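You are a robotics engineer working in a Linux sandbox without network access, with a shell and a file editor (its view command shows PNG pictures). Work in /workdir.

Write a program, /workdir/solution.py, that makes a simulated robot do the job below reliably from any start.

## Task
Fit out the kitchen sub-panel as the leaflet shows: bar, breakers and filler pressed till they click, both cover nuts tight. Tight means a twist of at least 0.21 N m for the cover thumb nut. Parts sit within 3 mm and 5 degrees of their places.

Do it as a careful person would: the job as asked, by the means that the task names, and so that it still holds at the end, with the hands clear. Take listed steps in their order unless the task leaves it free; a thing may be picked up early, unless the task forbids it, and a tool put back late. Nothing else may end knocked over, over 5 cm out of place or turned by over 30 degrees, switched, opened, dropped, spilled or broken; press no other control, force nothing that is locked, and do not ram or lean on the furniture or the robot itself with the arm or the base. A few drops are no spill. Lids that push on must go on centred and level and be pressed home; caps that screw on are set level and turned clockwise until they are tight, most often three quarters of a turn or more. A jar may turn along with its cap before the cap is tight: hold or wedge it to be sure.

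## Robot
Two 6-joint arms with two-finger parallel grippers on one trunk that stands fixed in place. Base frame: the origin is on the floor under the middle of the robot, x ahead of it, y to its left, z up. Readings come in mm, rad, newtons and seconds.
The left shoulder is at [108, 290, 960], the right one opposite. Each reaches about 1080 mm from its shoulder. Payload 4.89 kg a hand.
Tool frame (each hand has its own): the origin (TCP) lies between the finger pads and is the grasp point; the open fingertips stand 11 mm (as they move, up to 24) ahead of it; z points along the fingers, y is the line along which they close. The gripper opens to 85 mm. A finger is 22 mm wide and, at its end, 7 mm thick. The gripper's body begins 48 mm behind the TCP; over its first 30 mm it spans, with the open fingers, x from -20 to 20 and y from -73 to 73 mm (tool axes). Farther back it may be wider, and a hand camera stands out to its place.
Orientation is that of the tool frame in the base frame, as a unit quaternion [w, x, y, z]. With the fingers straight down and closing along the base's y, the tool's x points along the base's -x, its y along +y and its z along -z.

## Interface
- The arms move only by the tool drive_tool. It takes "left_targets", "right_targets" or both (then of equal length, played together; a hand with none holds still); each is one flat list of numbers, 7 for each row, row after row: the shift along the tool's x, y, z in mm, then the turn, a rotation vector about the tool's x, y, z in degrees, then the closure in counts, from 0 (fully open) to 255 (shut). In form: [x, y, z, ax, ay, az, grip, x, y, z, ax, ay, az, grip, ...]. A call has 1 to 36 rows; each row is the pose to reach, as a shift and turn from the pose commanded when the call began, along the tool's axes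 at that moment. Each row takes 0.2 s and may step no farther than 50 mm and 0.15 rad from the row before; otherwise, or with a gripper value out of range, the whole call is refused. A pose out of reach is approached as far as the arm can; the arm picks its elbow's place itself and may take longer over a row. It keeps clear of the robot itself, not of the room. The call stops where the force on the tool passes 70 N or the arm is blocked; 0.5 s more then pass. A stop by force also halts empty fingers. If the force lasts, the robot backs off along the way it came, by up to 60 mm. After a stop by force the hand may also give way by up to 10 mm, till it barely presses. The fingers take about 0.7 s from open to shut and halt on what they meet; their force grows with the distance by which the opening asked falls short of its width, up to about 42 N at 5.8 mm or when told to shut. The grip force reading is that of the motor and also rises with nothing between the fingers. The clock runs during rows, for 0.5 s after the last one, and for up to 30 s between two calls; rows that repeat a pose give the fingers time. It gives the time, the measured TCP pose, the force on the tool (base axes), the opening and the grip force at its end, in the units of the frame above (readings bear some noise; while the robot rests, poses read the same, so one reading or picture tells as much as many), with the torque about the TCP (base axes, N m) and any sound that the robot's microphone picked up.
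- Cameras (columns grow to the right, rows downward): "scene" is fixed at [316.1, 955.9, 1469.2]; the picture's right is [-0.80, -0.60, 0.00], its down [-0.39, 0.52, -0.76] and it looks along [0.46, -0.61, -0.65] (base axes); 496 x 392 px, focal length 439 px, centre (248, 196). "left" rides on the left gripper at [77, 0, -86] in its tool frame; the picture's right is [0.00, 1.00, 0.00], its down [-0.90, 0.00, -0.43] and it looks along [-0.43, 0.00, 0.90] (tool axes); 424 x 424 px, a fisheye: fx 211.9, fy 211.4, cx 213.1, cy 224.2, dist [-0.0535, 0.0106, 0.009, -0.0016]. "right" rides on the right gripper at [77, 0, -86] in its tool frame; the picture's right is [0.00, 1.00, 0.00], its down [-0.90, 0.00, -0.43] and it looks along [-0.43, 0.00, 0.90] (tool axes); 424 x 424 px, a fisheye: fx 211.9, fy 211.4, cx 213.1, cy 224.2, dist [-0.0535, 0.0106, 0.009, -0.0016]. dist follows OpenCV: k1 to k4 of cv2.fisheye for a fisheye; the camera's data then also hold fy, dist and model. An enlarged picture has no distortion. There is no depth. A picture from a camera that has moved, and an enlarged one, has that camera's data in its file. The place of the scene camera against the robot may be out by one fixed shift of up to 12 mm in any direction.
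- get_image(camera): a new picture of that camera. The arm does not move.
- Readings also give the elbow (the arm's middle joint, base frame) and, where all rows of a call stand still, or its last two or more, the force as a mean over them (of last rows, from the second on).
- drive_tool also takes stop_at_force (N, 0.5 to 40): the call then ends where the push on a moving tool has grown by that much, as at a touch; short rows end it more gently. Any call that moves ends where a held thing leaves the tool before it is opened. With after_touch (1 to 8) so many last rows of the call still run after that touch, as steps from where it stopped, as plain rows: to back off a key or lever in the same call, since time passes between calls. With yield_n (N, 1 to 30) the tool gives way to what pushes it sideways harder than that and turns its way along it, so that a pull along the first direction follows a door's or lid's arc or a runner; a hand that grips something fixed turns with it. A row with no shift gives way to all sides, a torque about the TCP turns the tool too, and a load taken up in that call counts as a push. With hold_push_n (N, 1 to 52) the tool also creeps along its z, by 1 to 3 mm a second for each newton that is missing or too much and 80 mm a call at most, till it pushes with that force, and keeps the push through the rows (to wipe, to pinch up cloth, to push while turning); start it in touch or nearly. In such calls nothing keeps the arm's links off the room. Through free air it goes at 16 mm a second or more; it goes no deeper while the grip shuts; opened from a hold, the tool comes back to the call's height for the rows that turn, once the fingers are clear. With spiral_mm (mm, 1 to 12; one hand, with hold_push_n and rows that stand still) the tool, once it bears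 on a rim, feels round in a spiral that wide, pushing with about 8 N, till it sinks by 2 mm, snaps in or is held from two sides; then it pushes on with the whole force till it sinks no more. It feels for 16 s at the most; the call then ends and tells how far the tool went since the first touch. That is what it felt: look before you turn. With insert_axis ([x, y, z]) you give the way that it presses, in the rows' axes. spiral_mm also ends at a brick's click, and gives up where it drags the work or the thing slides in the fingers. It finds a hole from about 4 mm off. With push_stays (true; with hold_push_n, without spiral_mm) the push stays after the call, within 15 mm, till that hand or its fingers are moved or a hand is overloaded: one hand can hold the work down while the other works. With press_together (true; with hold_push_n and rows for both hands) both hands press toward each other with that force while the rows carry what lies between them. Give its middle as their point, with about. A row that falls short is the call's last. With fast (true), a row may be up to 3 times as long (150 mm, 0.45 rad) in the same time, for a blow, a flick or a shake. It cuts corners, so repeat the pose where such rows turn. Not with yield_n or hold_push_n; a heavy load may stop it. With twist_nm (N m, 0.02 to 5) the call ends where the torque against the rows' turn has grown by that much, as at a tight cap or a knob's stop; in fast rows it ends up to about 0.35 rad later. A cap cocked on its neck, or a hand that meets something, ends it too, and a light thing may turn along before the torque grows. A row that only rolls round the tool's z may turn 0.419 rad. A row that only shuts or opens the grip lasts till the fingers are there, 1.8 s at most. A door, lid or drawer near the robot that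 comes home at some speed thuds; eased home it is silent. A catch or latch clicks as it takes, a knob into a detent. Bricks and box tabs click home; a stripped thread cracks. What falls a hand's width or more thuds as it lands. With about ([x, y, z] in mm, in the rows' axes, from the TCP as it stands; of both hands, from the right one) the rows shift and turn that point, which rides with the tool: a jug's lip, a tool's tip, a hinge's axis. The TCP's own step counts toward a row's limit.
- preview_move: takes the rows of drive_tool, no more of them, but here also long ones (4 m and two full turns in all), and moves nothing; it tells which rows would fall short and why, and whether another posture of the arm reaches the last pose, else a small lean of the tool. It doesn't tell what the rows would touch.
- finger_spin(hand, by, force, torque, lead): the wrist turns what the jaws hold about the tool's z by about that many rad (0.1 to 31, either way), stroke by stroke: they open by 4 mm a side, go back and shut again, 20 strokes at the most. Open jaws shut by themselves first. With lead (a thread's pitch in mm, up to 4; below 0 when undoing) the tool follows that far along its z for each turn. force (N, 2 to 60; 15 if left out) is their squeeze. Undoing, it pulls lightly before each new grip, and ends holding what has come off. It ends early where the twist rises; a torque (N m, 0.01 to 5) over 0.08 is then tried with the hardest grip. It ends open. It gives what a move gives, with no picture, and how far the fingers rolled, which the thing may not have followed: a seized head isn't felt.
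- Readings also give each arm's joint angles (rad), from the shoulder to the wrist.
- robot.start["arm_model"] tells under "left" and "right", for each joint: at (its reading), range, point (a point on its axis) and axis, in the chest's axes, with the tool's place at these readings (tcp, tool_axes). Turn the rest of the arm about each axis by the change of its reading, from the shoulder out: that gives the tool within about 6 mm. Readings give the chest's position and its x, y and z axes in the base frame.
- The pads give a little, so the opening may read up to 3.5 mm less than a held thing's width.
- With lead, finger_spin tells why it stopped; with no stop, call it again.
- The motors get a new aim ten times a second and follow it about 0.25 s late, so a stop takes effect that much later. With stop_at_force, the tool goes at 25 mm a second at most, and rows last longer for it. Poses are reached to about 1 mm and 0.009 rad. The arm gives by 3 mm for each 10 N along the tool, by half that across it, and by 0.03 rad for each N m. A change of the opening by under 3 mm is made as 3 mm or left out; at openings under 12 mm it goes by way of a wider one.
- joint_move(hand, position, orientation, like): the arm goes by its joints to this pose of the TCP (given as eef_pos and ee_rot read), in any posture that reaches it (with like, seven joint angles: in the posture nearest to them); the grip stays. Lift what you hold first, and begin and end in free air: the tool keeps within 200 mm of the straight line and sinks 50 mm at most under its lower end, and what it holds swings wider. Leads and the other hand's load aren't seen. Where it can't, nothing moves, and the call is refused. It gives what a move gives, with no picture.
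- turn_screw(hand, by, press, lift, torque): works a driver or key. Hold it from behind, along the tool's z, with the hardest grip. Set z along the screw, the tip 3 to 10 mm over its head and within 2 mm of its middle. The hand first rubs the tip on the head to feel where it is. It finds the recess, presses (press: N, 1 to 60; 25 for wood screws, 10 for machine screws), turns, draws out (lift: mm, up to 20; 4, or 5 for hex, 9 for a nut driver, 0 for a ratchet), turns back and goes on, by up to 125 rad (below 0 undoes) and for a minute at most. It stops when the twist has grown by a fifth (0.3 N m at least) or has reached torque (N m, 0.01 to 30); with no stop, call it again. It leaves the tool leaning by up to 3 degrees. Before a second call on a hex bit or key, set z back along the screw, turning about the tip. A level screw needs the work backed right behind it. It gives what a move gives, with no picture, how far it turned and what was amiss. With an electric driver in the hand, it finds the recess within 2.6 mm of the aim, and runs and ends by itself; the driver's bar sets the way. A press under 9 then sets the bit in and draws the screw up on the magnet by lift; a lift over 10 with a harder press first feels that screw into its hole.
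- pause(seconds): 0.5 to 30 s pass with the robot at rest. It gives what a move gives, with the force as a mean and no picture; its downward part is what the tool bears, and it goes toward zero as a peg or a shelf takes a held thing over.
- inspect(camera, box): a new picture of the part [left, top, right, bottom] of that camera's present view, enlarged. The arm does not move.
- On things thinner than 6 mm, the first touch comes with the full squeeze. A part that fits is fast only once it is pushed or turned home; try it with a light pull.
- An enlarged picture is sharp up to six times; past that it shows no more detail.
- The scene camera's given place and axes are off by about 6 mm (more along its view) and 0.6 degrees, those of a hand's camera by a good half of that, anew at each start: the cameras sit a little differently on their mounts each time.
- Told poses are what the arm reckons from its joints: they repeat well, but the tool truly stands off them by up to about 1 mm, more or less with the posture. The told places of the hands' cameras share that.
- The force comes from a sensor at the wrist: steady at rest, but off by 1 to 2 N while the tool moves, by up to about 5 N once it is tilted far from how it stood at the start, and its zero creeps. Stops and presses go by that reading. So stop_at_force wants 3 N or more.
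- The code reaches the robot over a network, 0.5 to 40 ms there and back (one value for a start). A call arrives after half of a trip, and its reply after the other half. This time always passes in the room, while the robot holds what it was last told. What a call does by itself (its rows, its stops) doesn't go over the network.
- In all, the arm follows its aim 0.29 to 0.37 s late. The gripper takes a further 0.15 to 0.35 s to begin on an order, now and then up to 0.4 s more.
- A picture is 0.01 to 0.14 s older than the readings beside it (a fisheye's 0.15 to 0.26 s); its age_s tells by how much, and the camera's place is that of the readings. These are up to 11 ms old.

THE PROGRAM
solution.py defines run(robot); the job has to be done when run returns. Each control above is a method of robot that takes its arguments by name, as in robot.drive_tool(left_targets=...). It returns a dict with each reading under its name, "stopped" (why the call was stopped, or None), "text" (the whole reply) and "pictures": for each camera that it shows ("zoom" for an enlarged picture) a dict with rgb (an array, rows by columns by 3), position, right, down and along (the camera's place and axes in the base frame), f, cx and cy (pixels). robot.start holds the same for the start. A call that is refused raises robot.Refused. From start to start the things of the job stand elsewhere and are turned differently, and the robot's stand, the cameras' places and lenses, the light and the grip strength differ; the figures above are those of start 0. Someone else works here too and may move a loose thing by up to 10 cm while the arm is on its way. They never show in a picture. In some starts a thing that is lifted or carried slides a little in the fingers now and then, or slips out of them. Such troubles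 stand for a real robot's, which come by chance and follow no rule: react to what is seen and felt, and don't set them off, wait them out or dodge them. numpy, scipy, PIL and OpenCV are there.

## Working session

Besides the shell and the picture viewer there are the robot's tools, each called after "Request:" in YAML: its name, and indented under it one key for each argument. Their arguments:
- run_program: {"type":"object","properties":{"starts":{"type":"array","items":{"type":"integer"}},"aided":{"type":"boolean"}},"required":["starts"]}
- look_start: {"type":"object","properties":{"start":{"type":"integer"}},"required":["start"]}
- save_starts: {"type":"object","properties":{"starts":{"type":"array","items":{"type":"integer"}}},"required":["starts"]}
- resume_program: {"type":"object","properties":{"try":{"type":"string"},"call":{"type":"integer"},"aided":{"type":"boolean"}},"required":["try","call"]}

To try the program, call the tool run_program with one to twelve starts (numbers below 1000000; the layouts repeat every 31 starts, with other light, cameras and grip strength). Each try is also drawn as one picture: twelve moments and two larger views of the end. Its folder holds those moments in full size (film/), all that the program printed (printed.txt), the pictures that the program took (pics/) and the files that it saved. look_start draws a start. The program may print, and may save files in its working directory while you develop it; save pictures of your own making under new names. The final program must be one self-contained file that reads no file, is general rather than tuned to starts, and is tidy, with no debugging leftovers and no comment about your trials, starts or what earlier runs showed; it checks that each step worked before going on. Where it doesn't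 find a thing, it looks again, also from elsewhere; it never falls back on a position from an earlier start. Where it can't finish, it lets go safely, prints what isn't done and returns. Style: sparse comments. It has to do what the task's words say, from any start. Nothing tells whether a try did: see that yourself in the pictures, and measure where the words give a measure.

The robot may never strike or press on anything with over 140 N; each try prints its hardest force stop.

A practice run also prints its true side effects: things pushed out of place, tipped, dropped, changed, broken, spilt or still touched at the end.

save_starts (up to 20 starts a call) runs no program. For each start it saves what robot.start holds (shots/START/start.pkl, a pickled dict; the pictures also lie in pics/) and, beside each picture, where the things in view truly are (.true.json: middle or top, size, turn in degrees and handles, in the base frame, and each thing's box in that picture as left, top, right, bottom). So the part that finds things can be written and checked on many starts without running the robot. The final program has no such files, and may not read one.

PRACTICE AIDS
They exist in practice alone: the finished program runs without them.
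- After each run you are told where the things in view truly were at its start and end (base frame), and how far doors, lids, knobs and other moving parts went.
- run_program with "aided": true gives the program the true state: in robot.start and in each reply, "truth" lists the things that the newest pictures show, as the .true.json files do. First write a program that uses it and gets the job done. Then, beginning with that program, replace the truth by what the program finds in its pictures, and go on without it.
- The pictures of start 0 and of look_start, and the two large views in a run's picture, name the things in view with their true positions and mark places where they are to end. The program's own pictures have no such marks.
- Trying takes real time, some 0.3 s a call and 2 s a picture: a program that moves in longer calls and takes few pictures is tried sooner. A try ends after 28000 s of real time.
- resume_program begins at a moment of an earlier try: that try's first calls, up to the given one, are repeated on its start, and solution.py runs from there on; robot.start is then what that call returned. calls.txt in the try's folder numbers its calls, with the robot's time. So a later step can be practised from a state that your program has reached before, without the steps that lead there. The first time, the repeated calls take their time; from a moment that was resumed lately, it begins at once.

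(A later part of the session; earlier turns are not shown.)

```bash
cd /workdir && cat src/l_job.py
```

```text
from k_handle import *  #DEV
# ---------------------------------------------------------------- the job

TIGHT = 0.26


class Step:
    """A part and its seat in the box's frame.

    From clear above the seat it comes down by feel; a touch higher than sunk above it is one on a rim.
    It may sit at any of the yaws.
    """

    def __init__(self, title, name, seat, clear, sunk, yaws=(0,)):
        self.title, self.name, self.seat, self.clear, self.sunk, self.yaws = title, name, seat, clear, sunk, yaws
        self.clicks = name not in ("cover", "nut")


STEPS = [Step("neutral bar", "bar", shift(58, 0, 23), 11, 2.9, (0, 180)),
         *(Step(f"{name} breaker in slot {int(slot) + 1}", name, shift(-32.7, slot_y(slot), 12.5), 66, 4) for name, slot in LEAFLET),
         Step("cover", "cover", shift(z=58), 28, 2.5),
         Step("filler plate", "filler", shift(-32.7, slot_y(FILLER_SLOT), 52), 33, 4, (0, 180)),
         *(Step(f"{side} thumb nut", "nut", shift(x, y, 61.5), 19, 10, range(0, 360, 30))
           for side, (x, y) in zip(("left", "right"), STUDS))]


class Fitter(Handler):
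    def begin(self):
        self.go(self.right, PARK)
        self.find_box()
        self.find_cover()
        self.search("bar")

    def locate_box(self, views):
        """Corrects the place of the box and of all that is in it. False if too little of it was found."""
        screen = Boxes.join(thing.solid for thing in self.fitted) + self.left.load.at(self.left.T)
        T, share = refine(self.box.kind, self.box.T, views, screen.grown(1), slack=(2, 2, 0.01, 0.01, 0.01, 0.3))
        note('  box', (T - self.box.T)[:3, 3], heading(T) - heading(self.box.T), share)  #DEV
        if share > 0.55:
            move = T @ inv(self.box.T)
            for thing in [self.box, *self.fitted]:
                thing.T = move @ thing.T
        return share > 0.55

    def target(self, step):
        """The held part's pose in its seat; it leans a little where that lies at the end of the arm's reach."""
        hand, seat = self.left, self.box.T @ step.seat
        if step.name == "filler":
            cover = next(thing for thing in self.fitted if thing.kind.name == "cover")
            seat = seat @ shift(x=(inv(seat) @ cover.T @ step.seat)[0, 3])
        for lean in np.radians(np.arange(0, 4.1, 0.5)):
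            leaning = nudge(seat, np.r_[0, 0, 0, cross(EZ, hand.inward(seat)) * lean], seat[:3, 3])
            options = [(abs(q[5]), yaw) for yaw in step.yaws
                       for q in [hand.arm.solve(shift(z=step.clear) @ leaning @ turn(EZ, yaw) @ inv(self.in_hand))]
                       if q is not None]
            if options:
                return leaning @ turn(EZ, min(options)[1])
        raise Trouble("the seat is out of reach")

    def bring(self, step):
        """Carries the part over its seat and takes a look at both."""
        hand = self.left
        goal = self.target(step) @ inv(self.in_hand)
        STATE['bringing'] = self.box.T  #DEV
        self.go(hand, hand.raised(goal, goal[2, 3] + 100 - step.seat[2, 3]))
        STATE['bringing'] = None  #DEV
        self.watch()
        if step.name not in ("cover", "filler"):
            point = (self.box.T @ step.seat)[:3, 3] if step.name == "nut" else apply(self.box.T, (30, step.seat[1, 3], 25))
            self.locate_box([hand.snap(point, 90 if step.name == "nut" else 220)])

    def landings(self, step):
        """Lets the part down, each time where its seat most likely is. Yields whenever it has gone in."""
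        hand, kind = self.left, self.held.kind
        across = np.arange(-2.4, 2.5, 0.3)
        offsets = np.array(list(itertools.product(across, across, np.arange(-0.9, 1, 0.3))))
        spread = (0.7, 0.7, kind.radius * np.radians(0.2))
        belief = np.exp(-0.5 * ((offsets / spread) ** 2).sum(1))
        for attempt in range(16):
            seat, (x, y, swing) = self.target(step), offsets[belief.argmax()]
            goal = seat @ shift(x, y) @ turn(EZ, np.degrees(swing / kind.radius)) @ inv(self.in_hand)
            outfit = jaws(int(hand.width)) + hand.palm
            if slope(goal) > 15 or hand.room(goal, self.known(), outfit, 0) < -0.5:
                raise Trouble(f"the {kind.name} is askew in the hand")
            above = shift(z=step.clear) @ goal
            if attempt:
                hand.follow([pose(2 * (hand.inward(above) + cross(EZ, hand.inward(above)))) @ above @ turn(EZ, 1.5)])
            hand.glide(above, 15)
            hand.feel(shift(z=-3) @ goal, 5, step.clear + 3, 1 + (step.clear > 40))
            self.check_hold()
            landed = inv(seat) @ self.carried
            note('landed', landed[:3, 3], np.degrees(rotvec(landed)), 'for', offsets[belief.argmax()])  #DEV
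            if landed[2, 3] < step.sunk:
                yield
            missed = (*landed[:2, 3], np.radians(heading(landed)) * kind.radius)
            belief *= 1 - 0.85 * np.exp(-0.5 * ((offsets - missed) ** 2).sum(1) / 0.5 ** 2)
            hand.glide(above, 8)
            self.watch()
        raise Trouble(f"the {kind.name} did not go into its seat", 2)

    def press(self, clicks):
        """Pushes the held part down, harder and harder, till a click has been heard."""
        hand = self.left
        for force in (25, 40):
            if self.link.clicks == clicks:
                hand.feel(shift(z=-30) @ hand.aimed, force, 30)
        if self.link.clicks == clicks:
            hand.play([hand.aimed] * 15, hold_push_n=52)
        return self.link.clicks > clicks

    def insert(self, step):
        """Fetches a part and puts it in its place. Returns it, with the fingers still on it, and whether it clicked."""
        if step.name == "cover":
            self.locate_box([view for stud in STUDS for view in self.look(apply(self.box.T, (*stud, 50)), 170, 210, 2)])
        self.fetch(step.name)
        self.bring(step)
        clicks = self.link.clicks
        for _ in self.landings(step):
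            if not step.clicks or self.press(clicks):
                break
        self.loose.append(self.release())
        return self.loose[-1], self.link.clicks > clicks

    def tighten(self, step):
        """Runs the nut between the fingers down its stud. True once it holds against the whole twist."""
        hand = self.left
        for lead in (2.5, 0.5, 0, 0, 0, 0):
            text = hand.spin(by=25, force=25, torque=TIGHT + 0.04, lead=1.0)
            self.in_hand = inv(self.grasp.G)
            hand.glide(shift(z=lead) @ self.target(step) @ self.grasp.G)
            if "rose to the torque" in text and self.holds_twist():
                return True
        return False

    def holds_twist(self):
        """Turns the nut on in small steps. True once the wrist has felt the whole twist over three of them."""
        hand, twists = self.left, [0, 0]
        zero = np.array(hand.reading("ft_torque"))
        hand.grip(0)
        while np.mean(twists[-3:]) < TIGHT and len(twists) < 20 and hand.width > 20:
            hand.play([hand.aimed @ turn(EZ, 2.5)] * 4)
            twists.append((zero - hand.reading("ft_torque")) @ hand.T[:3, 2])
        note('twist', ' '.join('%.2f' % t for t in twists[2:]), hand.width)  #DEV
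        hand.grip(42)
        return np.mean(twists[-3:]) >= TIGHT

    def entered(self, step, thing):
        """Whether a loose thing is already in the mouth of its seat."""
        if step.name == "nut":
            return self.threaded(thing, [step.seat[:2, 3]])
        seats = (self.box.T @ step.seat @ shift(z=1.5) @ turn(EZ, yaw) for yaw in step.yaws)
        return not thing.misses and any(within(thing.T, seat, 3.5, 3.5) for seat in seats)

    def resume(self, step, thing):
        """Puts the fingers round a part that has entered its seat, and presses it if it is one to click. True if it did."""
        hand, self.grasp = self.left, thing.kind.holds[0]
        self.in_hand = inv(self.grasp.G)
        goal = shift(z=max((thing.T - self.box.T @ step.seat)[2, 3], 0)) @ self.target(step) @ self.grasp.G
        thing.misses += step.clicks or step.name == "cover"
        hand.grip(self.grasp.width + 15)
        self.go(hand, hand.raised(goal, goal[2, 3] + 60))
        hand.glide(shift(z=20) @ goal, 15)
        if hand.feel(goal, 6) or not step.clicks:
            return False
        hand.grip(0)
        return self.press(self.link.clicks)

    def settled(self, step, thing, clicked):
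        """Looks whether a part that was let go is in its seat. After a click, only a clear picture tells otherwise."""
        seat = self.box.T @ step.seat
        span = np.clip(2.4 * thing.kind.radius, 110, 440)
        views = self.look(thing.middle, span, max(200, 0.8 * span), 2 + (span > 200), [thing])
        home = seat @ turn(EZ, heading(inv(seat) @ thing.T))
        T, grade = max((rate(thing.kind, start, views, self.known(thing).grown(-1)) for start in (thing.T, home)),
                       key=grade_of)
        note('seated', thing.kind.name, grade, (inv(seat) @ T)[:3, 3], np.degrees(rotvec(inv(seat) @ T)))  #DEV
        thing.T = home if clicked and 0.2 < grade < 0.65 else T
        if grade < (0.2 if clicked else 0.35):
            self.loose.remove(thing)
            self.lost.append(thing)
        return thing in self.loose and norm((thing.T - seat)[:3, 3]) < 2.8 and thing.tilt < 4

    def install(self, step):
        hand = self.left
        thing = next((thing for thing in self.find(step.name) if self.entered(step, thing)), None)
        thing, clicked = (thing, self.resume(step, thing)) if thing else self.insert(step)
        firm = step.name != "nut" or self.tighten(step)
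        hand.grip(self.grasp.width + 12)
        hand.glide(shift(z=14) @ hand.aimed, 8)
        self.rise(hand)
        hand.grip(85)
        if not (self.settled(step, thing, clicked) and firm):
            raise Trouble(f"the {step.title} is not home")
        self.loose.remove(thing)
        self.fitted.append(thing)

    def recover(self):
        """Empties the hands and brings them into free air."""
        STATE['bringing'] = None  #DEV
        if self.held:
            self.carrier.play([self.carrier.aimed] * 5)
            if self.carrier.width < 5:
                self.lost.append(self.release(30))
        for hand in (self.left, self.right):
            self.rise(hand)
        if self.held and self.carrier is self.right:
            self.take_back()
        if self.held:
            self.put_down()
        if not within(self.right.T, PARK, 20, 10):
            self.go(self.right, PARK)

    def stand_clear(self):
        """Ends with empty hands, away from the work."""
        with contextlib.suppress(Trouble):
            self.recover()
        with contextlib.suppress(Trouble):
            if self.held:
                self.carrier.feel(shift(z=-250) @ self.carrier.aimed, 4)
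                self.release(85)
                self.rise(self.carrier)

    def insist(self, action, *arguments):
        spent = 0
        while spent < 10:
            try:
                if spent:
                    self.recover()
                return action(*arguments)
            except (Trouble, ValueError, IndexError) as trouble:
                import traceback; isinstance(trouble, Trouble) or note('BUG', traceback.format_exc())  #DEV
                note('TROUBLE', str(trouble))  #DEV
                print(f"{self.link.reply['time']:.0f} s: {trouble}")
                spent += getattr(trouble, "cost", 1)
        raise Trouble("giving up")


def run(robot):
    fitter, steps = Fitter(robot), list(STEPS)
    try:
        fitter.insist(fitter.begin)
        while steps:
            note('STEP', steps[0].title); STATE['step'] = steps[0].title  #DEV
            fitter.insist(fitter.install, steps[0])
            steps.pop(0)
    except Trouble:
        print("Not done:", ", ".join(step.title for step in steps))
    fitter.stand_clear()
```

```bash
cd /workdir && cat src/k_handle.py
```

```text
from j_bench import *  #DEV
# ---------------------------------------------------------------- handling parts

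SLIDING, SWIVELLING = (6, 0.1, 6, 0.01, 0.01, 0.01), (6, 0.1, 6, 0.01, 8, 0.01)


class Handler(Bench):
    """Takes things up, turns them and sets them down.

    held is the thing that the carrier has, at in_hand in its tool frame; seen is where the left camera last saw it there.
    """

    def hold(self, hand, thing, T):
        """Notes that a hand carries a thing, which is at T."""
        self.held, self.carrier, self.in_hand = thing, hand, inv(hand.T) @ T
        for each in (self.left, self.right):
            each.load = thing.kind.solid.at(self.in_hand) if each is hand else Boxes()

    @property
    def carried(self):
        return self.carrier.T @ self.in_hand

    def check_hold(self):
        if self.carrier.width < 5:
            raise Trouble(f"the {self.held.kind.name} slipped out")

    def release(self, opening=None):
        """Notes that the held thing now stays where it is, and opens the fingers if an opening is given."""
        thing, hand = self.held, self.carrier
        thing.T = self.carried
        hand.load, self.held, self.seen = Boxes(), None, None
        if opening:
            hand.grip(opening)
        return thing

    def take(self, access):
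        hand, thing, grasp = self.left, access.thing, access.grasp
        hover = pose(access.away) @ access.T
        first = not hand.tries(access.T)
        hand.tried.append(access.T)
        thing.misses += 1
        self.go(hand, hover)
        view = hand.snap(thing.middle, np.clip(2.4 * thing.kind.radius, 120, 240))
        T, share = refine(thing.kind, thing.T, [view], self.known(thing).grown(-1), slack=(3, 3, 0.3, 0.3, 0.3, 3))
        note('  hover', share, *gap(T, thing.T))  #DEV
        if first and (share < 0.45 or norm(apply(T, thing.kind.middle) - thing.middle) > 2.5):
            raise Trouble(f"the {thing.kind.name} has moved")
        self.close_in(hand, hover, access.T, grasp, access.opening)
        hand.tried, thing.misses = [], 0
        self.loose.remove(thing)
        self.hold(hand, thing, self.centred(hand, thing.T, grasp))
        self.grasp, self.seen = grasp, None
        if not grasp.rough:
            self.memorise()
        hand.glide(hover, 12)

    def close_in(self, hand, hover, T, grasp, opening):
        """Goes from the hover to a pose and grips. Backs out if that fails."""
        hand.grip(opening)
        touched = hand.feel(T, 6)
        if not touched:
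            hand.grip(0)
        note('shut', hand.width, grasp.width)  #DEV
        if touched or not -4 - 9 * grasp.rough < hand.width - grasp.width < 2 + 4 * grasp.rough:
            hand.grip(opening)
            hand.glide(hover, 15)
            raise Trouble("the fingers met something on their way" if touched else "the fingers did not close on the part")

    @staticmethod
    def centred(hand, T, grasp):
        """Where a thing at T comes to be once the pads have closed on it."""
        off = inv(T @ grasp.G) @ hand.T
        return hand.T @ inv(grasp.G @ shift(off[0, 3], 0, off[2, 3]) @ pose(R=rotation(rotvec(off) * EY)))

    # -- watching what the left hand holds

    def glance(self):
        """Takes a picture of the held thing. Returns a function that fits its place in the hand to that."""
        kind = self.held.kind
        view = self.left.snap(apply(self.carried, kind.middle), np.clip(2.2 * kind.radius, 70, 170))

        def fit(start, slack, **options):
            T, share = refine(kind, view.tool @ start, [view], slack=slack, axes=view.tool[:3, :3], **options)
            return inv(view.tool) @ T, share

        return fit

    def memorise(self):
        seen, share = self.glance()(self.in_hand, SLIDING, reaches=(2, 1.4, 1, 1))
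        note('  sight', self.held.kind.name, share, (seen - self.in_hand)[:3, 3])  #DEV
        good = share > 0.5 and within(seen, self.in_hand, 3, 1)
        self.seen = seen if good else self.in_hand
        self.in_hand = shift(x=0.6 * (self.seen - self.in_hand)[0, 3]) @ self.in_hand

    def watch(self):
        """Makes sure of the load, and allows for a slide between the pads where the picture clearly shows one."""
        self.check_hold()
        if self.seen is None:
            return
        fit = self.glance()
        now, share = fit(self.seen, SLIDING, reaches=())
        note('  watch', share)  #DEV
        for slack, angles in ((SLIDING, (0,)), (SWIVELLING, (0, -8, 8, -16, 16, -26, 26))):
            if share < 0.8:
                fits = [fit(shift(x, 0, z) @ turn(EY, angle) @ self.seen, slack)
                        for x, z, angle in itertools.product((0, -4, 4), (0, 4, 8, -4), angles)]
                other, merit = max(((T, s - 0.004 * sum(gap(T, self.seen))) for T, s in fits), key=grade_of)
                if merit > max(share + 0.12, 0.5):
                    now, share = other, merit
        if not within(now, self.seen, 0.5, 0.5):  #DEV
            note('SLIDE', self.held.kind.name, share, (now - self.seen)[:3, 3], gap(now, self.seen)[1], 'down', -self.left.T[2, :3])  #DEV
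        self.hold(self.left, self.held, self.left.T @ now @ inv(self.seen) @ self.in_hand)
        self.seen = now

    # -- setting down

    def leave(self, access):
        hand, T = self.carrier, access.T
        self.go(hand, pose(access.away) @ T)
        self.watch()
        corrected = access.thing.T @ inv(self.in_hand)
        if hand.room(corrected, self.known(), jaws(int(hand.width)) + hand.palm, 0) > 0:
            T = corrected
        hover = pose(access.away) @ T
        if not within(hover, hand.aimed, 2, 2):
            hand.glide(hover)
        if not hand.feel(shift(z=1) @ T, 4):
            hand.feel(shift(z=-4) @ T, 3)
        self.check_hold()
        thing = self.release(access.opening)
        thing.T = access.thing.T
        self.loose.append(thing)
        hand.glide(hover, 12)

    def put_down(self):
        """Sets the held thing on the board, upright if that can be."""
        hand, kind = self.carrier, self.held.kind
        grasp, opening = Grasp(inv(self.in_hand), hand.width), int(min(hand.width + 14, 85))
        planner, outfit = Planner(hand, kind, self.board, self.standing(), 1), jaws(opening) + hand.palm
        for rest in kind.rests + LEANS:
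            for _, place in planner.places(rest):
                access = Access(place, grasp, opening, 90 * EZ)
                if all(hand.room(shift(z=z) @ access.T, planner.obstacles, outfit) > 0.5 for z in (0, 30, 60, 90)):
                    return self.leave(access)
        raise Trouble(f"there is no place for the {kind.name}")

    # -- getting hold of a part

    def planner(self, thing, margin, *more):
        return Planner(self.left, thing.kind, self.board, Boxes.join([self.standing(thing), *more]), margin)

    def plan(self, things, name):
        """The next move with one of the things: where to take it, and where to leave it, unless it is fitted as name."""
        snapshot(self, ('plan', name, [self.loose.index(t) for t in things]))  #DEV
        planners = functools.lru_cache(maxsize=None)(self.planner)
        levels = [*itertools.product(range(3), (3, 0.5)), *itertools.product(range(3), (-0.5,))]
        for (depth, margin), thing in itertools.product(levels, things):
            planner = planners(thing, margin)
            move = planner.transfer(thing, depth) if depth else (thing.kind.name == name and planner.direct(thing), None)
            if move and move[0]:
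                return move
        for margin, thing in itertools.product((0.5, -0.5), things):
            move = planners(thing, margin).transfer(thing, 0, LEANS + thing.kind.rests)
            if move:
                return move
        return next(filter(None, map(self.clearing, things)), None)

    def clearing(self, thing):
        """A move that takes a neighbour out of a thing's way."""
        if not Planner(self.left, thing.kind, self.board, self.standing(*self.loose), 0.5).manages(thing):
            return None
        others = [(other.solid.clearance(thing.solid, 60), n) for n, other in enumerate(self.loose)
                  if other is not thing and other.kind.name != "cover"]
        for other in (self.loose[n] for distance, n in sorted(others) if distance < 60):
            planner = self.planner(other, 0.5)
            planner.spots = self.planner(other, 0.5, Boxes.spans([(-90, 90, -90, 90, -30, 0)]).at(pose(thing.middle))).spots
            move = planner.transfer(other, 0)
            if move:
                return move
        return None

    def drag(self, thing):
        """Draws a thing that cannot be gripped into more room, with the shut fingertips on its top."""
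        hand, planner = self.left, self.planner(thing, 0.5)
        touch, move = planner.dragging(thing)
        note('DRAG', thing.kind.name, move[:3, 3], slope(touch))  #DEV
        hand.grip(0)
        self.go(hand, hand.raised(touch, touch[2, 3] + 90))
        hand.glide(shift(z=15) @ touch, 15)
        if hand.feel(shift(z=-8) @ touch, 7, 20):
            shares = np.r_[np.zeros(5), np.linspace(0, 1, 20), 1, 1]
            hand.play([blend(hand.aimed, move @ hand.aimed, share) for share in shares], hold_push_n=8)
            thing.T = move @ thing.T
        hand.glide(shift(z=20) @ hand.aimed, 15)
        self.rise(hand)

    def rise(self, hand):
        height = (self.board[2, 3] if self.box else 800) + 170
        if hand.T[2, 3] < height:
            hand.glide(hand.raised(hand.aimed, height), 15)

    def threaded(self, thing, studs=STUDS):
        """Whether a thing is a nut on one of the studs."""
        *place, height = (inv(self.box.T) @ thing.T)[:3, 3]
        return thing.kind.name == "nut" and thing.tilt < 10 and 55 < height < 71 and \
            any(norm(np.subtract(place, stud)) < 3 for stud in studs)

    def in_the_way(self, thing):
        """Whether a thing has fallen into the box or onto it."""
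        return np.all(np.abs(apply(inv(self.box.T), thing.middle)[:2]) < (100, 160)) and not self.threaded(thing)

    def fetch(self, name):
        """Gets a part into the left hand, held as it is to be fitted. What lies in the box is taken out first."""
        for _ in range(10):
            if self.left.width < 80:
                self.left.grip(85)
            things = [thing for thing in self.find(name) if not self.threaded(thing)]
            if not things:
                raise Trouble(f"the {name} was not found", 4)
            things = list(filter(self.in_the_way, self.loose)) or things
            move = self.plan(things, name)
            thing = move[0].thing if move else things[0]
            if not self.review(thing) or self.lost:
                continue
            things = [thing] if thing in things else [other for other in things if other in self.loose]
            move = self.plan(things, name)
            if not move:
                self.drag(things[0])
                continue
            take, leave = move
            note('MOVE', take.thing.kind.name, apply(inv(self.board), take.thing.middle), 'tilt', take.thing.tilt, 'w', take.grasp.width, take.opening, 'slope', slope(take.T), 'rough' * take.grasp.rough, *([] if leave is None else [apply(inv(self.board), leave.thing.middle), leave.thing.tilt]))  #DEV
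            self.take(take)
            if leave:
                self.leave(leave)
                continue
            if take.grasp not in thing.kind.holds:
                self.hand_over()
                self.take_back()
            return
        raise Trouble(f"the {name} could not be set upright")

    # -- turning the bar over between the hands

    def meeting(self, taker, roll, grasps):
        """A pose of the bar between the hands, rolled from screws up, and the grasp for the hand that takes it there."""
        giver, obstacles = self.carrier, self.known() + CLUTTER.at(self.board)
        for height, pitch, (x, y), swing, end, grasp in itertools.product(
                (140, 180, 240), (30, 15, 45), ((-120, -220), (-130, -130)), (0, -20, 20), (0, 180), grasps):
            point = apply(self.board, (x, y, height))
            back = self.right.arm.base - point
            T = (pose(point) @ turn(EZ, np.degrees(np.arctan2(-back[0], back[1])) + swing) @ turn(EX, pitch)
                 @ turn(EZ, end) @ turn(EY, -roll) @ shift(z=-10))
            pairs = ((giver.body(T @ inv(self.in_hand) @ shift(z=-a), giver.palm + jaws(36), 20),
                      taker.body(T @ grasp.G @ shift(z=-b), taker.palm + jaws(32), 20)) for a, b in ((0, 0), (0, 60), (60, 0)))
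            if all(a and b and a.clearance(b) > 5 and (a + b + self.held.kind.solid.at(T)).clearance(obstacles) > 12
                   for a, b in pairs):
                return T, grasp
        raise Trouble("the hands cannot meet")

    def find_roll(self):
        """Corrects how a roughly gripped bar lies in the left hand."""
        fit = self.glance()
        T, share = max((fit(self.in_hand @ shift(z=10) @ turn(EY, roll) @ shift(z=-10), (4, 2, 3, 10, 8, 0.5))
                        for roll in range(-45, 61, 15)), key=grade_of)
        note('  roll', share, (inv(self.in_hand) @ T)[:3, 3], np.degrees(rotvec(inv(self.in_hand) @ T)))  #DEV
        if share > 0.5:
            self.hold(self.left, self.held, self.left.T @ T)

    def hand_over(self):
        """Passes the bar to the right hand, which takes it by one end."""
        if self.grasp.rough:
            self.find_roll()
        grasps = [Grasp(shift(z=10) @ turn(EZ, end) @ frame((0, 43 + fingertip(12), 0), -EY, EZ) @ turn(EZ, flip), 12)
                  for end, flip in itertools.product((0, 180), repeat=2)]
        T, grasp = self.meeting(self.right, np.degrees(np.arctan2(-self.in_hand[2, 0], -self.in_hand[2, 2])), grasps)
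        self.go(self.left, T @ inv(self.in_hand))
        self.watch()
        if self.grasp.rough:
            self.find_roll()
        self.pass_to(self.right, grasp, 34)
        self.left.grip(85)

    def take_back(self):
        """Has the right hand turn the bar screws up, and takes it over with the left."""
        right, thing = self.right, self.held
        for _ in range(3):
            S, grasp = self.meeting(self.left, 0, thing.kind.holds[:2])
            self.go(right, S @ inv(self.in_hand))
            views = self.look(apply(self.carried, thing.kind.middle), 170, 200, 3)
            self.check_hold()
            T, grade = best_twin(thing.kind, self.carried, views, right.body(outfit=right.palm + jaws(12)))
            if grade < 0.75:
                T, grade = max((T, grade), hunt(thing.kind, thing.kind.solid, apply(S, thing.kind.middle), views,
                                                right.body(outfit=right.palm + jaws(12)), True), key=grade_of)
            note('  in right', grade, (inv(self.carried) @ T)[:3, 3], np.degrees(rotvec(inv(self.carried) @ T)))  #DEV
            if grade > 0.5:
                self.hold(right, thing, T)
                if within(T, S, 15, 12):
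                    self.pass_to(self.left, grasp, 28)
                    self.grasp = grasp
                    self.memorise()
                    return self.go(right, PARK)
        raise Trouble("the bar was not seen in the right hand")

    def pass_to(self, hand, grasp, opening):
        T, giver = self.carried, self.carrier
        hover = T @ grasp.G @ shift(z=-60)
        self.go(hand, hover)
        self.check_hold()
        self.close_in(hand, hover, T @ grasp.G, grasp, opening)
        self.hold(hand, self.release(36), self.centred(hand, T, grasp))
        giver.glide(giver.aimed @ shift(z=-60), 15)
```

```bash
cd /workdir && cat src/h_find.py src/j_bench.py
```

```text
from g_fit import *  #DEV
# ---------------------------------------------------------------- finding loose parts

GOOD, SURE = 0.64, 0.82


class Thing:
    def __init__(self, kind, T):
        self.kind, self.T, self.misses = kind, T, 0

    @property
    def solid(self):
        return self.kind.solid.at(self.T)

    @property
    def middle(self):
        return apply(self.T, self.kind.middle)

    @property
    def tilt(self):
        return angle_between(self.T[:3, 2], EZ)


def novelty(view, known):
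    """For each pixel, how far it is to what is known, and how much it stands out from that. known begins with the fixtures."""
    grid = np.stack(np.meshgrid(*(np.arange(2, n + 2, 4) for n in view.size)), -1)
    far, what = (cv2.resize(a.reshape(grid.shape[:2]).astype(np.float32), tuple(view.size), interpolation=cv2.INTER_NEAREST)
                 for a in (known + view.screen).grown(1.5).cast(view.T[:3, 3], view.rays(grid.reshape(-1, 2))))
    cues, new = view.cues(), np.where(what == 0, 1, 0.25).astype(np.float32)
    for n in set(np.unique(what)) - {0, 2}:
        there = what == n
        new[there] += 0.75 * ramp(norm(cues[there] - np.median(cues[there], 0), axis=1), 0.1, 0.5)
    return far, new


def hints(colour, views, points, known):
    """For each point, how much the views agree that something new of a tone is there."""
    total, count = np.zeros((2, len(points)))
    for view in views:
        uv, depth = view.project(points)
        i = np.nonzero(view.inside(uv))[0]
        if not len(i):
            continue
        at, (far, new) = view.pixels(uv[i]), novelty(view, known)
        size = int(7 * view.f / np.median(depth[i])) | 1
        free = norm(points[i] - view.T[:3, 3], axis=1) < far[at] + 1
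        total[i] += free * np.log(0.1 + cv2.blur(view.tones[colour] * new, (size, size))[at] / 255)
        count[i] += free
    return np.where(count >= 2, np.exp((total - 0.7) / (count + 0.7)), 0)


def judge(kind, R, p, views, blur):
    """Rates many poses at once, by edges within about blur and by tones."""
    edges, i = kind.edges, np.arange(len(kind.edges.p))[::1 + len(kind.edges.p) // 100]
    points = np.vstack([edges.p[i], kind.spots]).astype(np.float32)
    sums = np.zeros((4, len(p)))
    for view in views:
        C = inv(view.T)
        turned, placed = (C[:3, :3] @ R).astype(np.float32), apply(C, p).astype(np.float32)
        eye = -(placed[:, None] @ turned)[:, 0]
        X, t = points @ turned.transpose(0, 2, 1) + placed[:, None], edges.t[i].astype(np.float32) @ turned.transpose(0, 2, 1)
        flat = X[..., :2] / X[..., 2:]
        uv = flat * view.f + view.centre.astype(np.float32)
        inside, (rows, columns), n = view.inside(uv), view.pixels(uv), len(i)
        a, b, c = ((eye @ normal.T - (at * normal).sum(1)) / placed[:, 2:] for at, normal in
                   ((edges.p[i], edges.n[i]), (edges.p[i], edges.m[i]), (kind.spots, kind.normals)))
        seen = inside[:, :n] & np.where(edges.rim[i], a * b < 0, np.maximum(a, b) > 0.12)
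        along = t[..., :2] - flat[:, :n] * t[..., 2:]
        way = np.rint(np.arctan2(along[..., 1], along[..., 0]) * (8 / np.pi)).astype(np.intp) % 8
        off = view.contours[way, rows[:, :n], columns[:, :n]] * placed[:, 2:] / (4 * view.f * blur)
        weight = inside[:, n:] * np.maximum(c, 0) * np.where(kind.tones == kind.colour, 2, 1)
        sums += ((seen / (1 + off * off)).sum(1), seen.sum(1),
                 (weight * view.tones[kind.tones, rows[:, n:], columns[:, n:]]).sum(1) / 255, weight.sum(1))
    return sums[0] / (sums[1] + 5) + 0.7 * sums[2] / (sums[3] + 3)


def grade_of(fit):
    return fit[1]


def rate(kind, T, views, screen, reaches=(3, 2, 1.4, 1), **limits):
    """The fitted pose and a grade from 0 to 1, by its edges and its tones."""
    T, share = refine(kind, T, views, screen, reaches, **limits)
    spots, agree = apply(T, kind.spots), np.zeros((3, 2))
    for view in views:
        eye, uv = view.T[:3, 3], view.project(spots)[0]
        seen = view.inside(uv) & ((unit(eye - spots) * (kind.normals @ T[:3, :3].T)).sum(1) > 0.25)
        seen &= ~(kind.solid.at(T).grown(-0.5) + screen + view.screen).hide(eye, spots)
        tone = view.tones[(kind.tones, *view.pixels(uv))] / 255
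        agree += [(tone[m].sum(), m.sum()) for m in (seen, seen & (kind.tones == kind.colour), seen & kind.telling)]
    tones, tell = (agree[:2, 0] / (agree[:2, 1] + 1)).min(), (agree[2, 0] + 1) / (agree[2, 1] + 1)
    return T, share * min(1, tones / 0.7) * (0.8 + 0.2 * min(1, tell / 0.8))


def best_twin(kind, T, views, screen):
    """The best fit among a pose and those that look much like it."""
    best = rate(kind, T, views, screen)
    for _ in range(3):
        other = max((rate(kind, best[0] @ twin, views, screen) for twin in kind.twins), key=grade_of, default=best)
        if other[1] <= best[1] + 0.002:
            break
        best = other
    return best


def guesses(kind, part, near, known, tumble, count=1800):
    """Orientations of a kind, and places near a point for a part of it. tumble is their spread (rad) round its rests."""
    rng = np.random.default_rng(1)
    rests = np.array([kind.resting(rest) for rest in kind.rests])[rng.integers(len(kind.rests), size=count)]
    R = (Rotation.from_rotvec(np.outer(rng.uniform(0, 2 * np.pi, count), EZ))
         * Rotation.from_rotvec(rng.normal(size=(count, 3)) * tumble)).as_matrix() @ rests[:, :3, :3]
    mark = near + (R @ (rng.uniform(-0.6, 0.6, (count, 3, 1)) * part.h.T))[..., 0] + rng.normal(size=(count, 3)) * (2 + 3 * tumble)
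    if not tumble:
        floor = near[2] - min(known.cast(near, -EZ[None])[0][0], 70)
        mark[:, 2] = floor + rests[:, 2, :3] @ part.c[0] + rests[:, 2, 3] + rng.uniform(-4, 8, count).clip(0)
    return R, mark


def evolve(kind, part, R, mark, views):
    """The few best poses that come of varying the guesses and picking among them, over and over."""
    rng, scale = np.random.default_rng(2), max(1, kind.radius / 80)
    lever = 23 * scale ** 2 if kind.radius > 35 else kind.radius / 1.5
    for keep, blur, spread in ((60, 5, 3.5), (40, 4, 2.5), (24, 3, 1.6), (12, 2, 1), (3, 1.5, 0)):
        order = np.argsort(-judge(kind, R, mark - R @ part.c[0], views, blur * scale))[:600]
        R, mark = R[order], mark[order]
        chosen = []
        for n in range(len(R)):
            if len(chosen) < keep and all(norm(mark[n] - mark[m]) + 25 * norm(R[n] - R[m]) > 8 for m in chosen):
                chosen.append(n)
        R, mark = R[chosen], mark[chosen]
        if spread:
            parent, varied = np.arange(900) % len(R), (np.arange(900) >= len(R))[:, None]
            noise = rng.normal(size=(900, 6)) * spread * scale * varied * rng.uniform(0.3, 1.2, (900, 1))
            R, mark = Rotation.from_rotvec(noise[:, :3] / lever).as_matrix() @ R[parent], mark[parent] + noise[:, 3:]
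    return [pose(m - r @ part.c[0], r) for r, m in zip(R, mark)]


def hunt(kind, part, near, views, known, tumbled=False):
    """The pose that fits best with a part (a box) of the kind near a point, and its grade."""
    views = [v for v in views if v.inside(v.project(near)[0], 10)]
    clear = [v for v in views if not (known + v.screen).hide(v.T[:3, 3], near[None])[0]]
    clear = sorted(clear, key=lambda v: norm(v.T[:3, 3] - near) / v.f * (1 + norm(v.project(near)[0] - v.centre) / 300))[:4]
    screen, best = known.grown(-1), (None, 0.0)
    for tumble in (0, 0.3, 1.5) if tumbled else (0,):
        if len(clear) > 1 and best[1] < SURE:
            poses = evolve(kind, part, *guesses(kind, part, near, known, tumble), clear)
            fit = max((rate(kind, T, views, screen) for T in poses), key=grade_of)
            best = max(best, best_twin(kind, fit[0], views, screen) if fit[1] > 0.25 else fit, key=grade_of)
    return best


def hunt_cover(views, roughs, screen):
    """The cover's pose and its grade. It may lie higher, lower or more aslant than the rough poses have it."""
    kind, rng, best = KINDS["cover"], np.random.default_rng(1), (None, 0.0)
    handle = kind.solid[0]
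    for rough in roughs:
        marks = apply(rough, handle.c[0]) + rng.normal(size=(3000, 3)) * (15, 15, 22)
        R = Rotation.from_rotvec(rng.normal(size=(3000, 3)) * (0.22, 0.22, 0.1)).as_matrix() @ rough[:3, :3]
        fits = [rate(kind, T, views, screen, (6, 5, 4, 3, 2, 1.5, 1, 1)) for T in [rough, *evolve(kind, handle, R, marks, views)]]
        note('  cover', *(float(g) for _, g in fits))  #DEV
        best = max(best, *fits, key=grade_of)
        if best[1] > SURE:
            break
    return best


def plausible(thing, known):
    """Whether a thing rests on something other than the leaflet, without being inside it."""
    return -7 < thing.solid.clearance(known[:2] + known[3:]) < 3.5


def recognise(wanted, views, points, known, tumbled=False):
    """Things of the wanted names that lie among the points. Of tumbled ones, doubtful fits wait for better ones."""
    wanted, found, doubtful = list(wanted), [], []

    def accept(thing):
        nonlocal known
        wanted.remove(thing.kind.name)
        found.append(thing)
        known += thing.solid

    for colour in (GREEN, RED, BLUE, GREY):
        strength, untried, misses = None, np.ones(len(points)), 0
        while misses < 8 + 4 * tumbled:
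            rivals = [(KINDS[name], part) for name in sorted(set(wanted)) for part, tone in KINDS[name].marks
                      if tone == colour or max(tone, colour) < RED]
            if rivals and strength is None:
                strength = hints(colour, views, points, known)
            if not rivals or (strength * untried).max() < 0.3:
                break
            k = (strength * untried).argmax()
            seed = points[k]
            for _ in range(3):
                near = norm((points - seed) * (1, 1, 0.4), axis=1) < 22
                seed = np.average(points[near], 0, strength[near] ** 4 + 1e-9)
            untried[near] = untried[k] = 0
            fits = [(Thing(kind, T), grade) for kind, part in rivals
                    for T, grade in [hunt(kind, part, seed, views, known, tumbled)] if grade > GOOD]
            note('  hunt', seed.round(), *(x for t, g in fits for x in (t.kind.name, float(g), t.solid.clearance(known))))  #DEV
            thing, grade = max((fit for fit in fits if plausible(fit[0], known)), key=grade_of, default=(None, 0))
            if grade > (SURE if tumbled else GOOD):
                accept(thing)
                strength = None
            else:
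                misses += 1
                doubtful += [(thing, grade)] if thing else []
    for thing, _ in sorted(doubtful, key=grade_of, reverse=True):
        if thing.kind.name in wanted and plausible(thing, known):
            accept(thing)
    return found


from i_plan import *  #DEV
# ---------------------------------------------------------------- keeping track of the bench

PARTS = ["bar", *(name for name, _ in LEAFLET), "cover", "filler", "nut", "nut"]
PARK = shift(480, -480, 1100) @ DOWN
FLAT = (20, 20, 0.01, 0.01, 0.01, 10)


class Bench:
    """Where things are, as the left hand's camera has seen them.

    lost things have yet to be looked for; phantoms were seen, but could never be gripped.
    """

    def __init__(self, robot):
        self.link = Link(robot)
        self.left, self.right = Hand(self.link, "left"), Hand(self.link, "right")
        self.board = self.box = self.held = self.seen = None
        self.loose, self.fitted, self.lost, self.phantoms = [], [], [], []

    @property
    def missing(self):
        there = [thing.kind.name for thing in [*self.loose, *self.fitted, self.held] if thing]
        return list((collections.Counter(PARTS) - collections.Counter(there)).elements())

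    def standing(self, *without):
        things = [thing for thing in [self.box, *self.loose, *self.fitted] if thing not in without]
        return FIXTURES[2:].at(self.board) + Boxes.join(thing.solid for thing in things)

    def known(self, *without):
        return FIXTURES[:2].at(self.board) + self.standing(*without)

    def around(self, hand):
        """What a hand has to keep clear of."""
        other = (self.right if hand is self.left else self.left).body() or Boxes()
        if self.box is None:
            return [Boxes.spans([(550, 1300, -900, 900, 0, 900)]), other]
        return [self.known(), CLUTTER.at(self.board), other]

    def go(self, hand, T):
        hand.travel(T, *self.around(hand))

    # -- looking

    def look(self, point, span, distance, count, without=()):
        """Pictures of a point from directions as far apart as can be, with as little as can be in the way."""
        hand, options = self.left, []
        obstacles, screen = Boxes.join(self.around(hand)), self.standing(*without)
        near = point + np.array([(0, 0, 12), (15, 0, 12), (-15, 0, 12), (0, 15, 12), (0, -15, 12)])
        for tilt, azimuth in [(0, 0), *itertools.product((14, 26, 38, 50), range(0, 360, 30))]:
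            back = direction(azimuth, tilt)
            T = hand.viewpoint(point, back, distance, obstacles, 0)
            if T is not None:
                options.append((back, T, 0.8 * max(0, tilt - 26) + 25 * screen.hide(point + back * distance, near).mean()))

        def worth(choice):
            apart = min((angle_between(a[0], b[0]) for a, b in itertools.combinations(choice, 2)), default=0)
            return min(apart, 55) - sum(option[2] for option in choice)

        views = []
        choice = max(itertools.combinations(options, min(count, len(options))), key=worth)
        for _, T, _ in sorted(choice, key=lambda option: gap(option[1], hand.T)[0]):
            self.go(hand, T)
            views.append(hand.snap(point, span))
        return views

    def find_box(self):
        """Finds the box, and corrects the camera's mount and colours on it."""
        hand, rough = self.left, None
        for x, y in itertools.product((740, 620), (330, 130, 530, -50)):
            self.go(hand, shift(x, y, 1100) @ turn(EY, -20) @ DOWN)
            wide = hand.snap(np.array([x + 110, y, 770.0]), 600)
            rough = spot_box(wide)
            if rough is not None:
                break
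        else:
            raise Trouble("the box was not found")
        self.board, self.box, apparent = rough, Thing(KINDS["box"], rough), {}
        for y, azimuth, tilt, distance, yaw in ((0, 180, 25, 400, 0), (70, 110, 30, 260, -80), (-70, 150, 25, 250, -90),
                                                (-70, -140, 30, 260, 70), (70, -120, 20, 240, 90), (0, 180, 10, 250, 0)):
            point = apply(rough, (30, y, 35))
            T = hand.viewpoint(point, direction(azimuth, tilt), distance, Boxes.join(self.around(hand)), yaw)
            if T is not None:
                self.go(hand, T)
                view = hand.snap(point, 380 if distance > 300 else 220)
                apparent[view] = spot_box(view, rough)
        views = [view for view, T in apparent.items() if T is not None]
        if len(views) < 4:
            raise Trouble("the box was not seen from enough sides")
        T, share = refine(self.box.kind, rough, views, reaches=(1.5, 2, 2, 1.5, 1, 1, 0.8), slack=LEVEL, apparent=apparent)
        note('box', T[:3, 3], heading(T), share, len(views))  #DEV
        if share < 0.5:
            raise Trouble("the box does not look as it should")
        self.board = self.box.T = T
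        hand.grey[:] = measure_grey(wide, T)

    def find_cover(self, last=None):
        places = [(-46, 293), (0, 140), (-20, 0), (-150, 150), (-46, -293)]
        if last:
            places.insert(0, apply(inv(self.board), last.middle)[:2])
        for x, y in places:
            views = self.look(apply(self.board, (x, y, 30)), 460, 420, 2 + bool(last))
            roughs = [spot_cover(view, self.board[2, 3] + height) for height in (15, 60) for view in views]
            if last:
                roughs += [self.box.T @ shift(z=58), shift(z=self.board[2, 3] + 55 - last.T[2, 3]) @ last.T]
            T, grade = hunt_cover(views, roughs, self.box.solid.grown(-1))
            note('cover', apply(inv(self.board), T[:3, 3]), heading(T), grade)  #DEV
            if grade > 0.58:
                return self.loose.append(Thing(KINDS["cover"], T))

    def survey(self, spots, area, heights, tumbled):
        """Looks at spots of the board, and adds the missing parts that lie in an area."""
        views = [view for x, y in spots for view in self.look(apply(self.board, (x, y, 20)), 270, 320, 3)]
        points = np.array(list(itertools.product(np.arange(*area[:2], 6), np.arange(*area[2:], 6), heights)))
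        points = apply(self.board, points)
        for phantom in self.phantoms:
            points = points[norm(points - phantom.middle, axis=1) > 35]
        snapshot(self, ('survey', len(views), area, heights, tumbled))  #DEV
        self.recheck(views, [])
        wanted = [name for name in self.missing if name != "cover"]
        for thing in recognise(wanted, views, points, self.known(), tumbled):
            self.loose.append(thing)
            self.tidy(thing, views)
            note('found', thing.kind.name, apply(inv(self.board), thing.middle), thing.tilt)  #DEV

    def search(self, name, last=None):
        """Looks for a missing part: round where it last was, where the parts are laid out, then all over the table."""
        if name == "cover":
            return self.find_cover(last)
        low, high = (4, 12, 20, 28, 52), (-3, 6, 15, 27, 39, 52, 66, 84)
        beside = [(-165, 110), (-165, -40), (-165, -190), (-165, -330), (-20, -290), (110, -290)]
        rounds = [(beside, (-270, 230, -430, 200), low, False),
                  ([(x, y) for x in (-190, -50, 90) for y in range(-400, 461, 170)], (-290, 260, -520, 460), high, True)]
        if last:
            x, y, _ = apply(inv(self.board), last.middle)
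            around = [(max(x + dx, -200), y + dy) for dx in (-70, 70) for dy in (-80, 80)]
            rounds[:0] = [(spots, (x - r, x + r, y - r, y + r), high, True) for spots, r in (([(x, y)], 110), (around, 190))]
        count = self.missing.count(name)
        for plan in rounds:
            self.survey(*plan)
            if self.missing.count(name) < count:
                return
        self.phantoms.clear()

    def find(self, name):
        """The loose things of a name, once all that went astray has been looked for."""
        for thing in [thing for thing in self.loose if thing.misses > 3]:
            self.loose.remove(thing)
            self.phantoms.append(thing)
        while self.lost:
            thing = self.lost.pop()
            if thing.kind.name in self.missing:
                self.search(thing.kind.name, thing)
        if all(thing.kind.name != name for thing in self.loose):
            self.search(name)
        return [thing for thing in self.loose if thing.kind.name == name]

    def tidy(self, thing, views):
        """Sets a thing that stands on the board exactly level, and a nut's x axis level in any case."""
        T, kind = thing.T, thing.kind
        if thing.tilt < (7 if kind.name == "nut" else 2.5) and abs(T[2, 3] - self.board[2, 3]) < 2:
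            level = shift(*(thing.middle - kind.middle * EZ)[:2], self.board[2, 3]) @ turn(EZ, heading(T))
            thing.T = refine(kind, level, views, self.standing(thing).grown(-1), (1.4, 1, 1), FLAT)[0]
        elif kind.name == "nut":
            thing.T = frame(T[:3, 3], T[:3, 2], cross(EZ + 0.01 * EX, T[:3, 2]))

    def recheck(self, views, things):
        """Fits the things anew, and drops those, and any others in plain view, that are not where they were."""
        for thing in list(self.loose):
            kind, screen = thing.kind, self.known(thing).grown(-1)
            shown = [v for v in views if len(v.visible(kind.edges, kind.solid, thing.T, screen)) > 0.25 * len(kind.edges.p)]
            if thing not in things and len(shown) < 2:
                continue
            T, grade = rate(kind, thing.T, views, screen)
            if grade < 0.72 or gap(T, thing.T)[0] > 1.5 or thing in things:
                T, grade = best_twin(kind, T, views, screen)
            if grade < (SURE if thing in things else GOOD) and kind.name != "cover":
                part = kind.marks[0][0]
                again = hunt(kind, part, apply(thing.T, part.c[0]), views, self.known(thing), thing in things)
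                if again[1] > grade + 0.03 and plausible(Thing(kind, again[0]), self.known(thing)):
                    T, grade = again
            note('  recheck', kind.name, grade, *gap(T if T is not None else thing.T, thing.T), '*' * (thing in things))  #DEV
            if grade < (0.55 if thing in things or gap(T, thing.T)[0] > 3 else 0.4):
                self.loose.remove(thing)
                self.lost.append(thing)
            elif thing in things or gap(T, thing.T)[0] > 2:
                thing.T = T
                self.tidy(thing, views)

    def review(self, thing):
        """Takes a close look at a loose thing. False if it has gone."""
        span = max(150, 2.4 * thing.kind.radius)
        self.recheck(self.look(thing.middle, span, max(230, 0.8 * span), 2 + (span > 155), [thing]), [thing])
        return thing in self.loose
```

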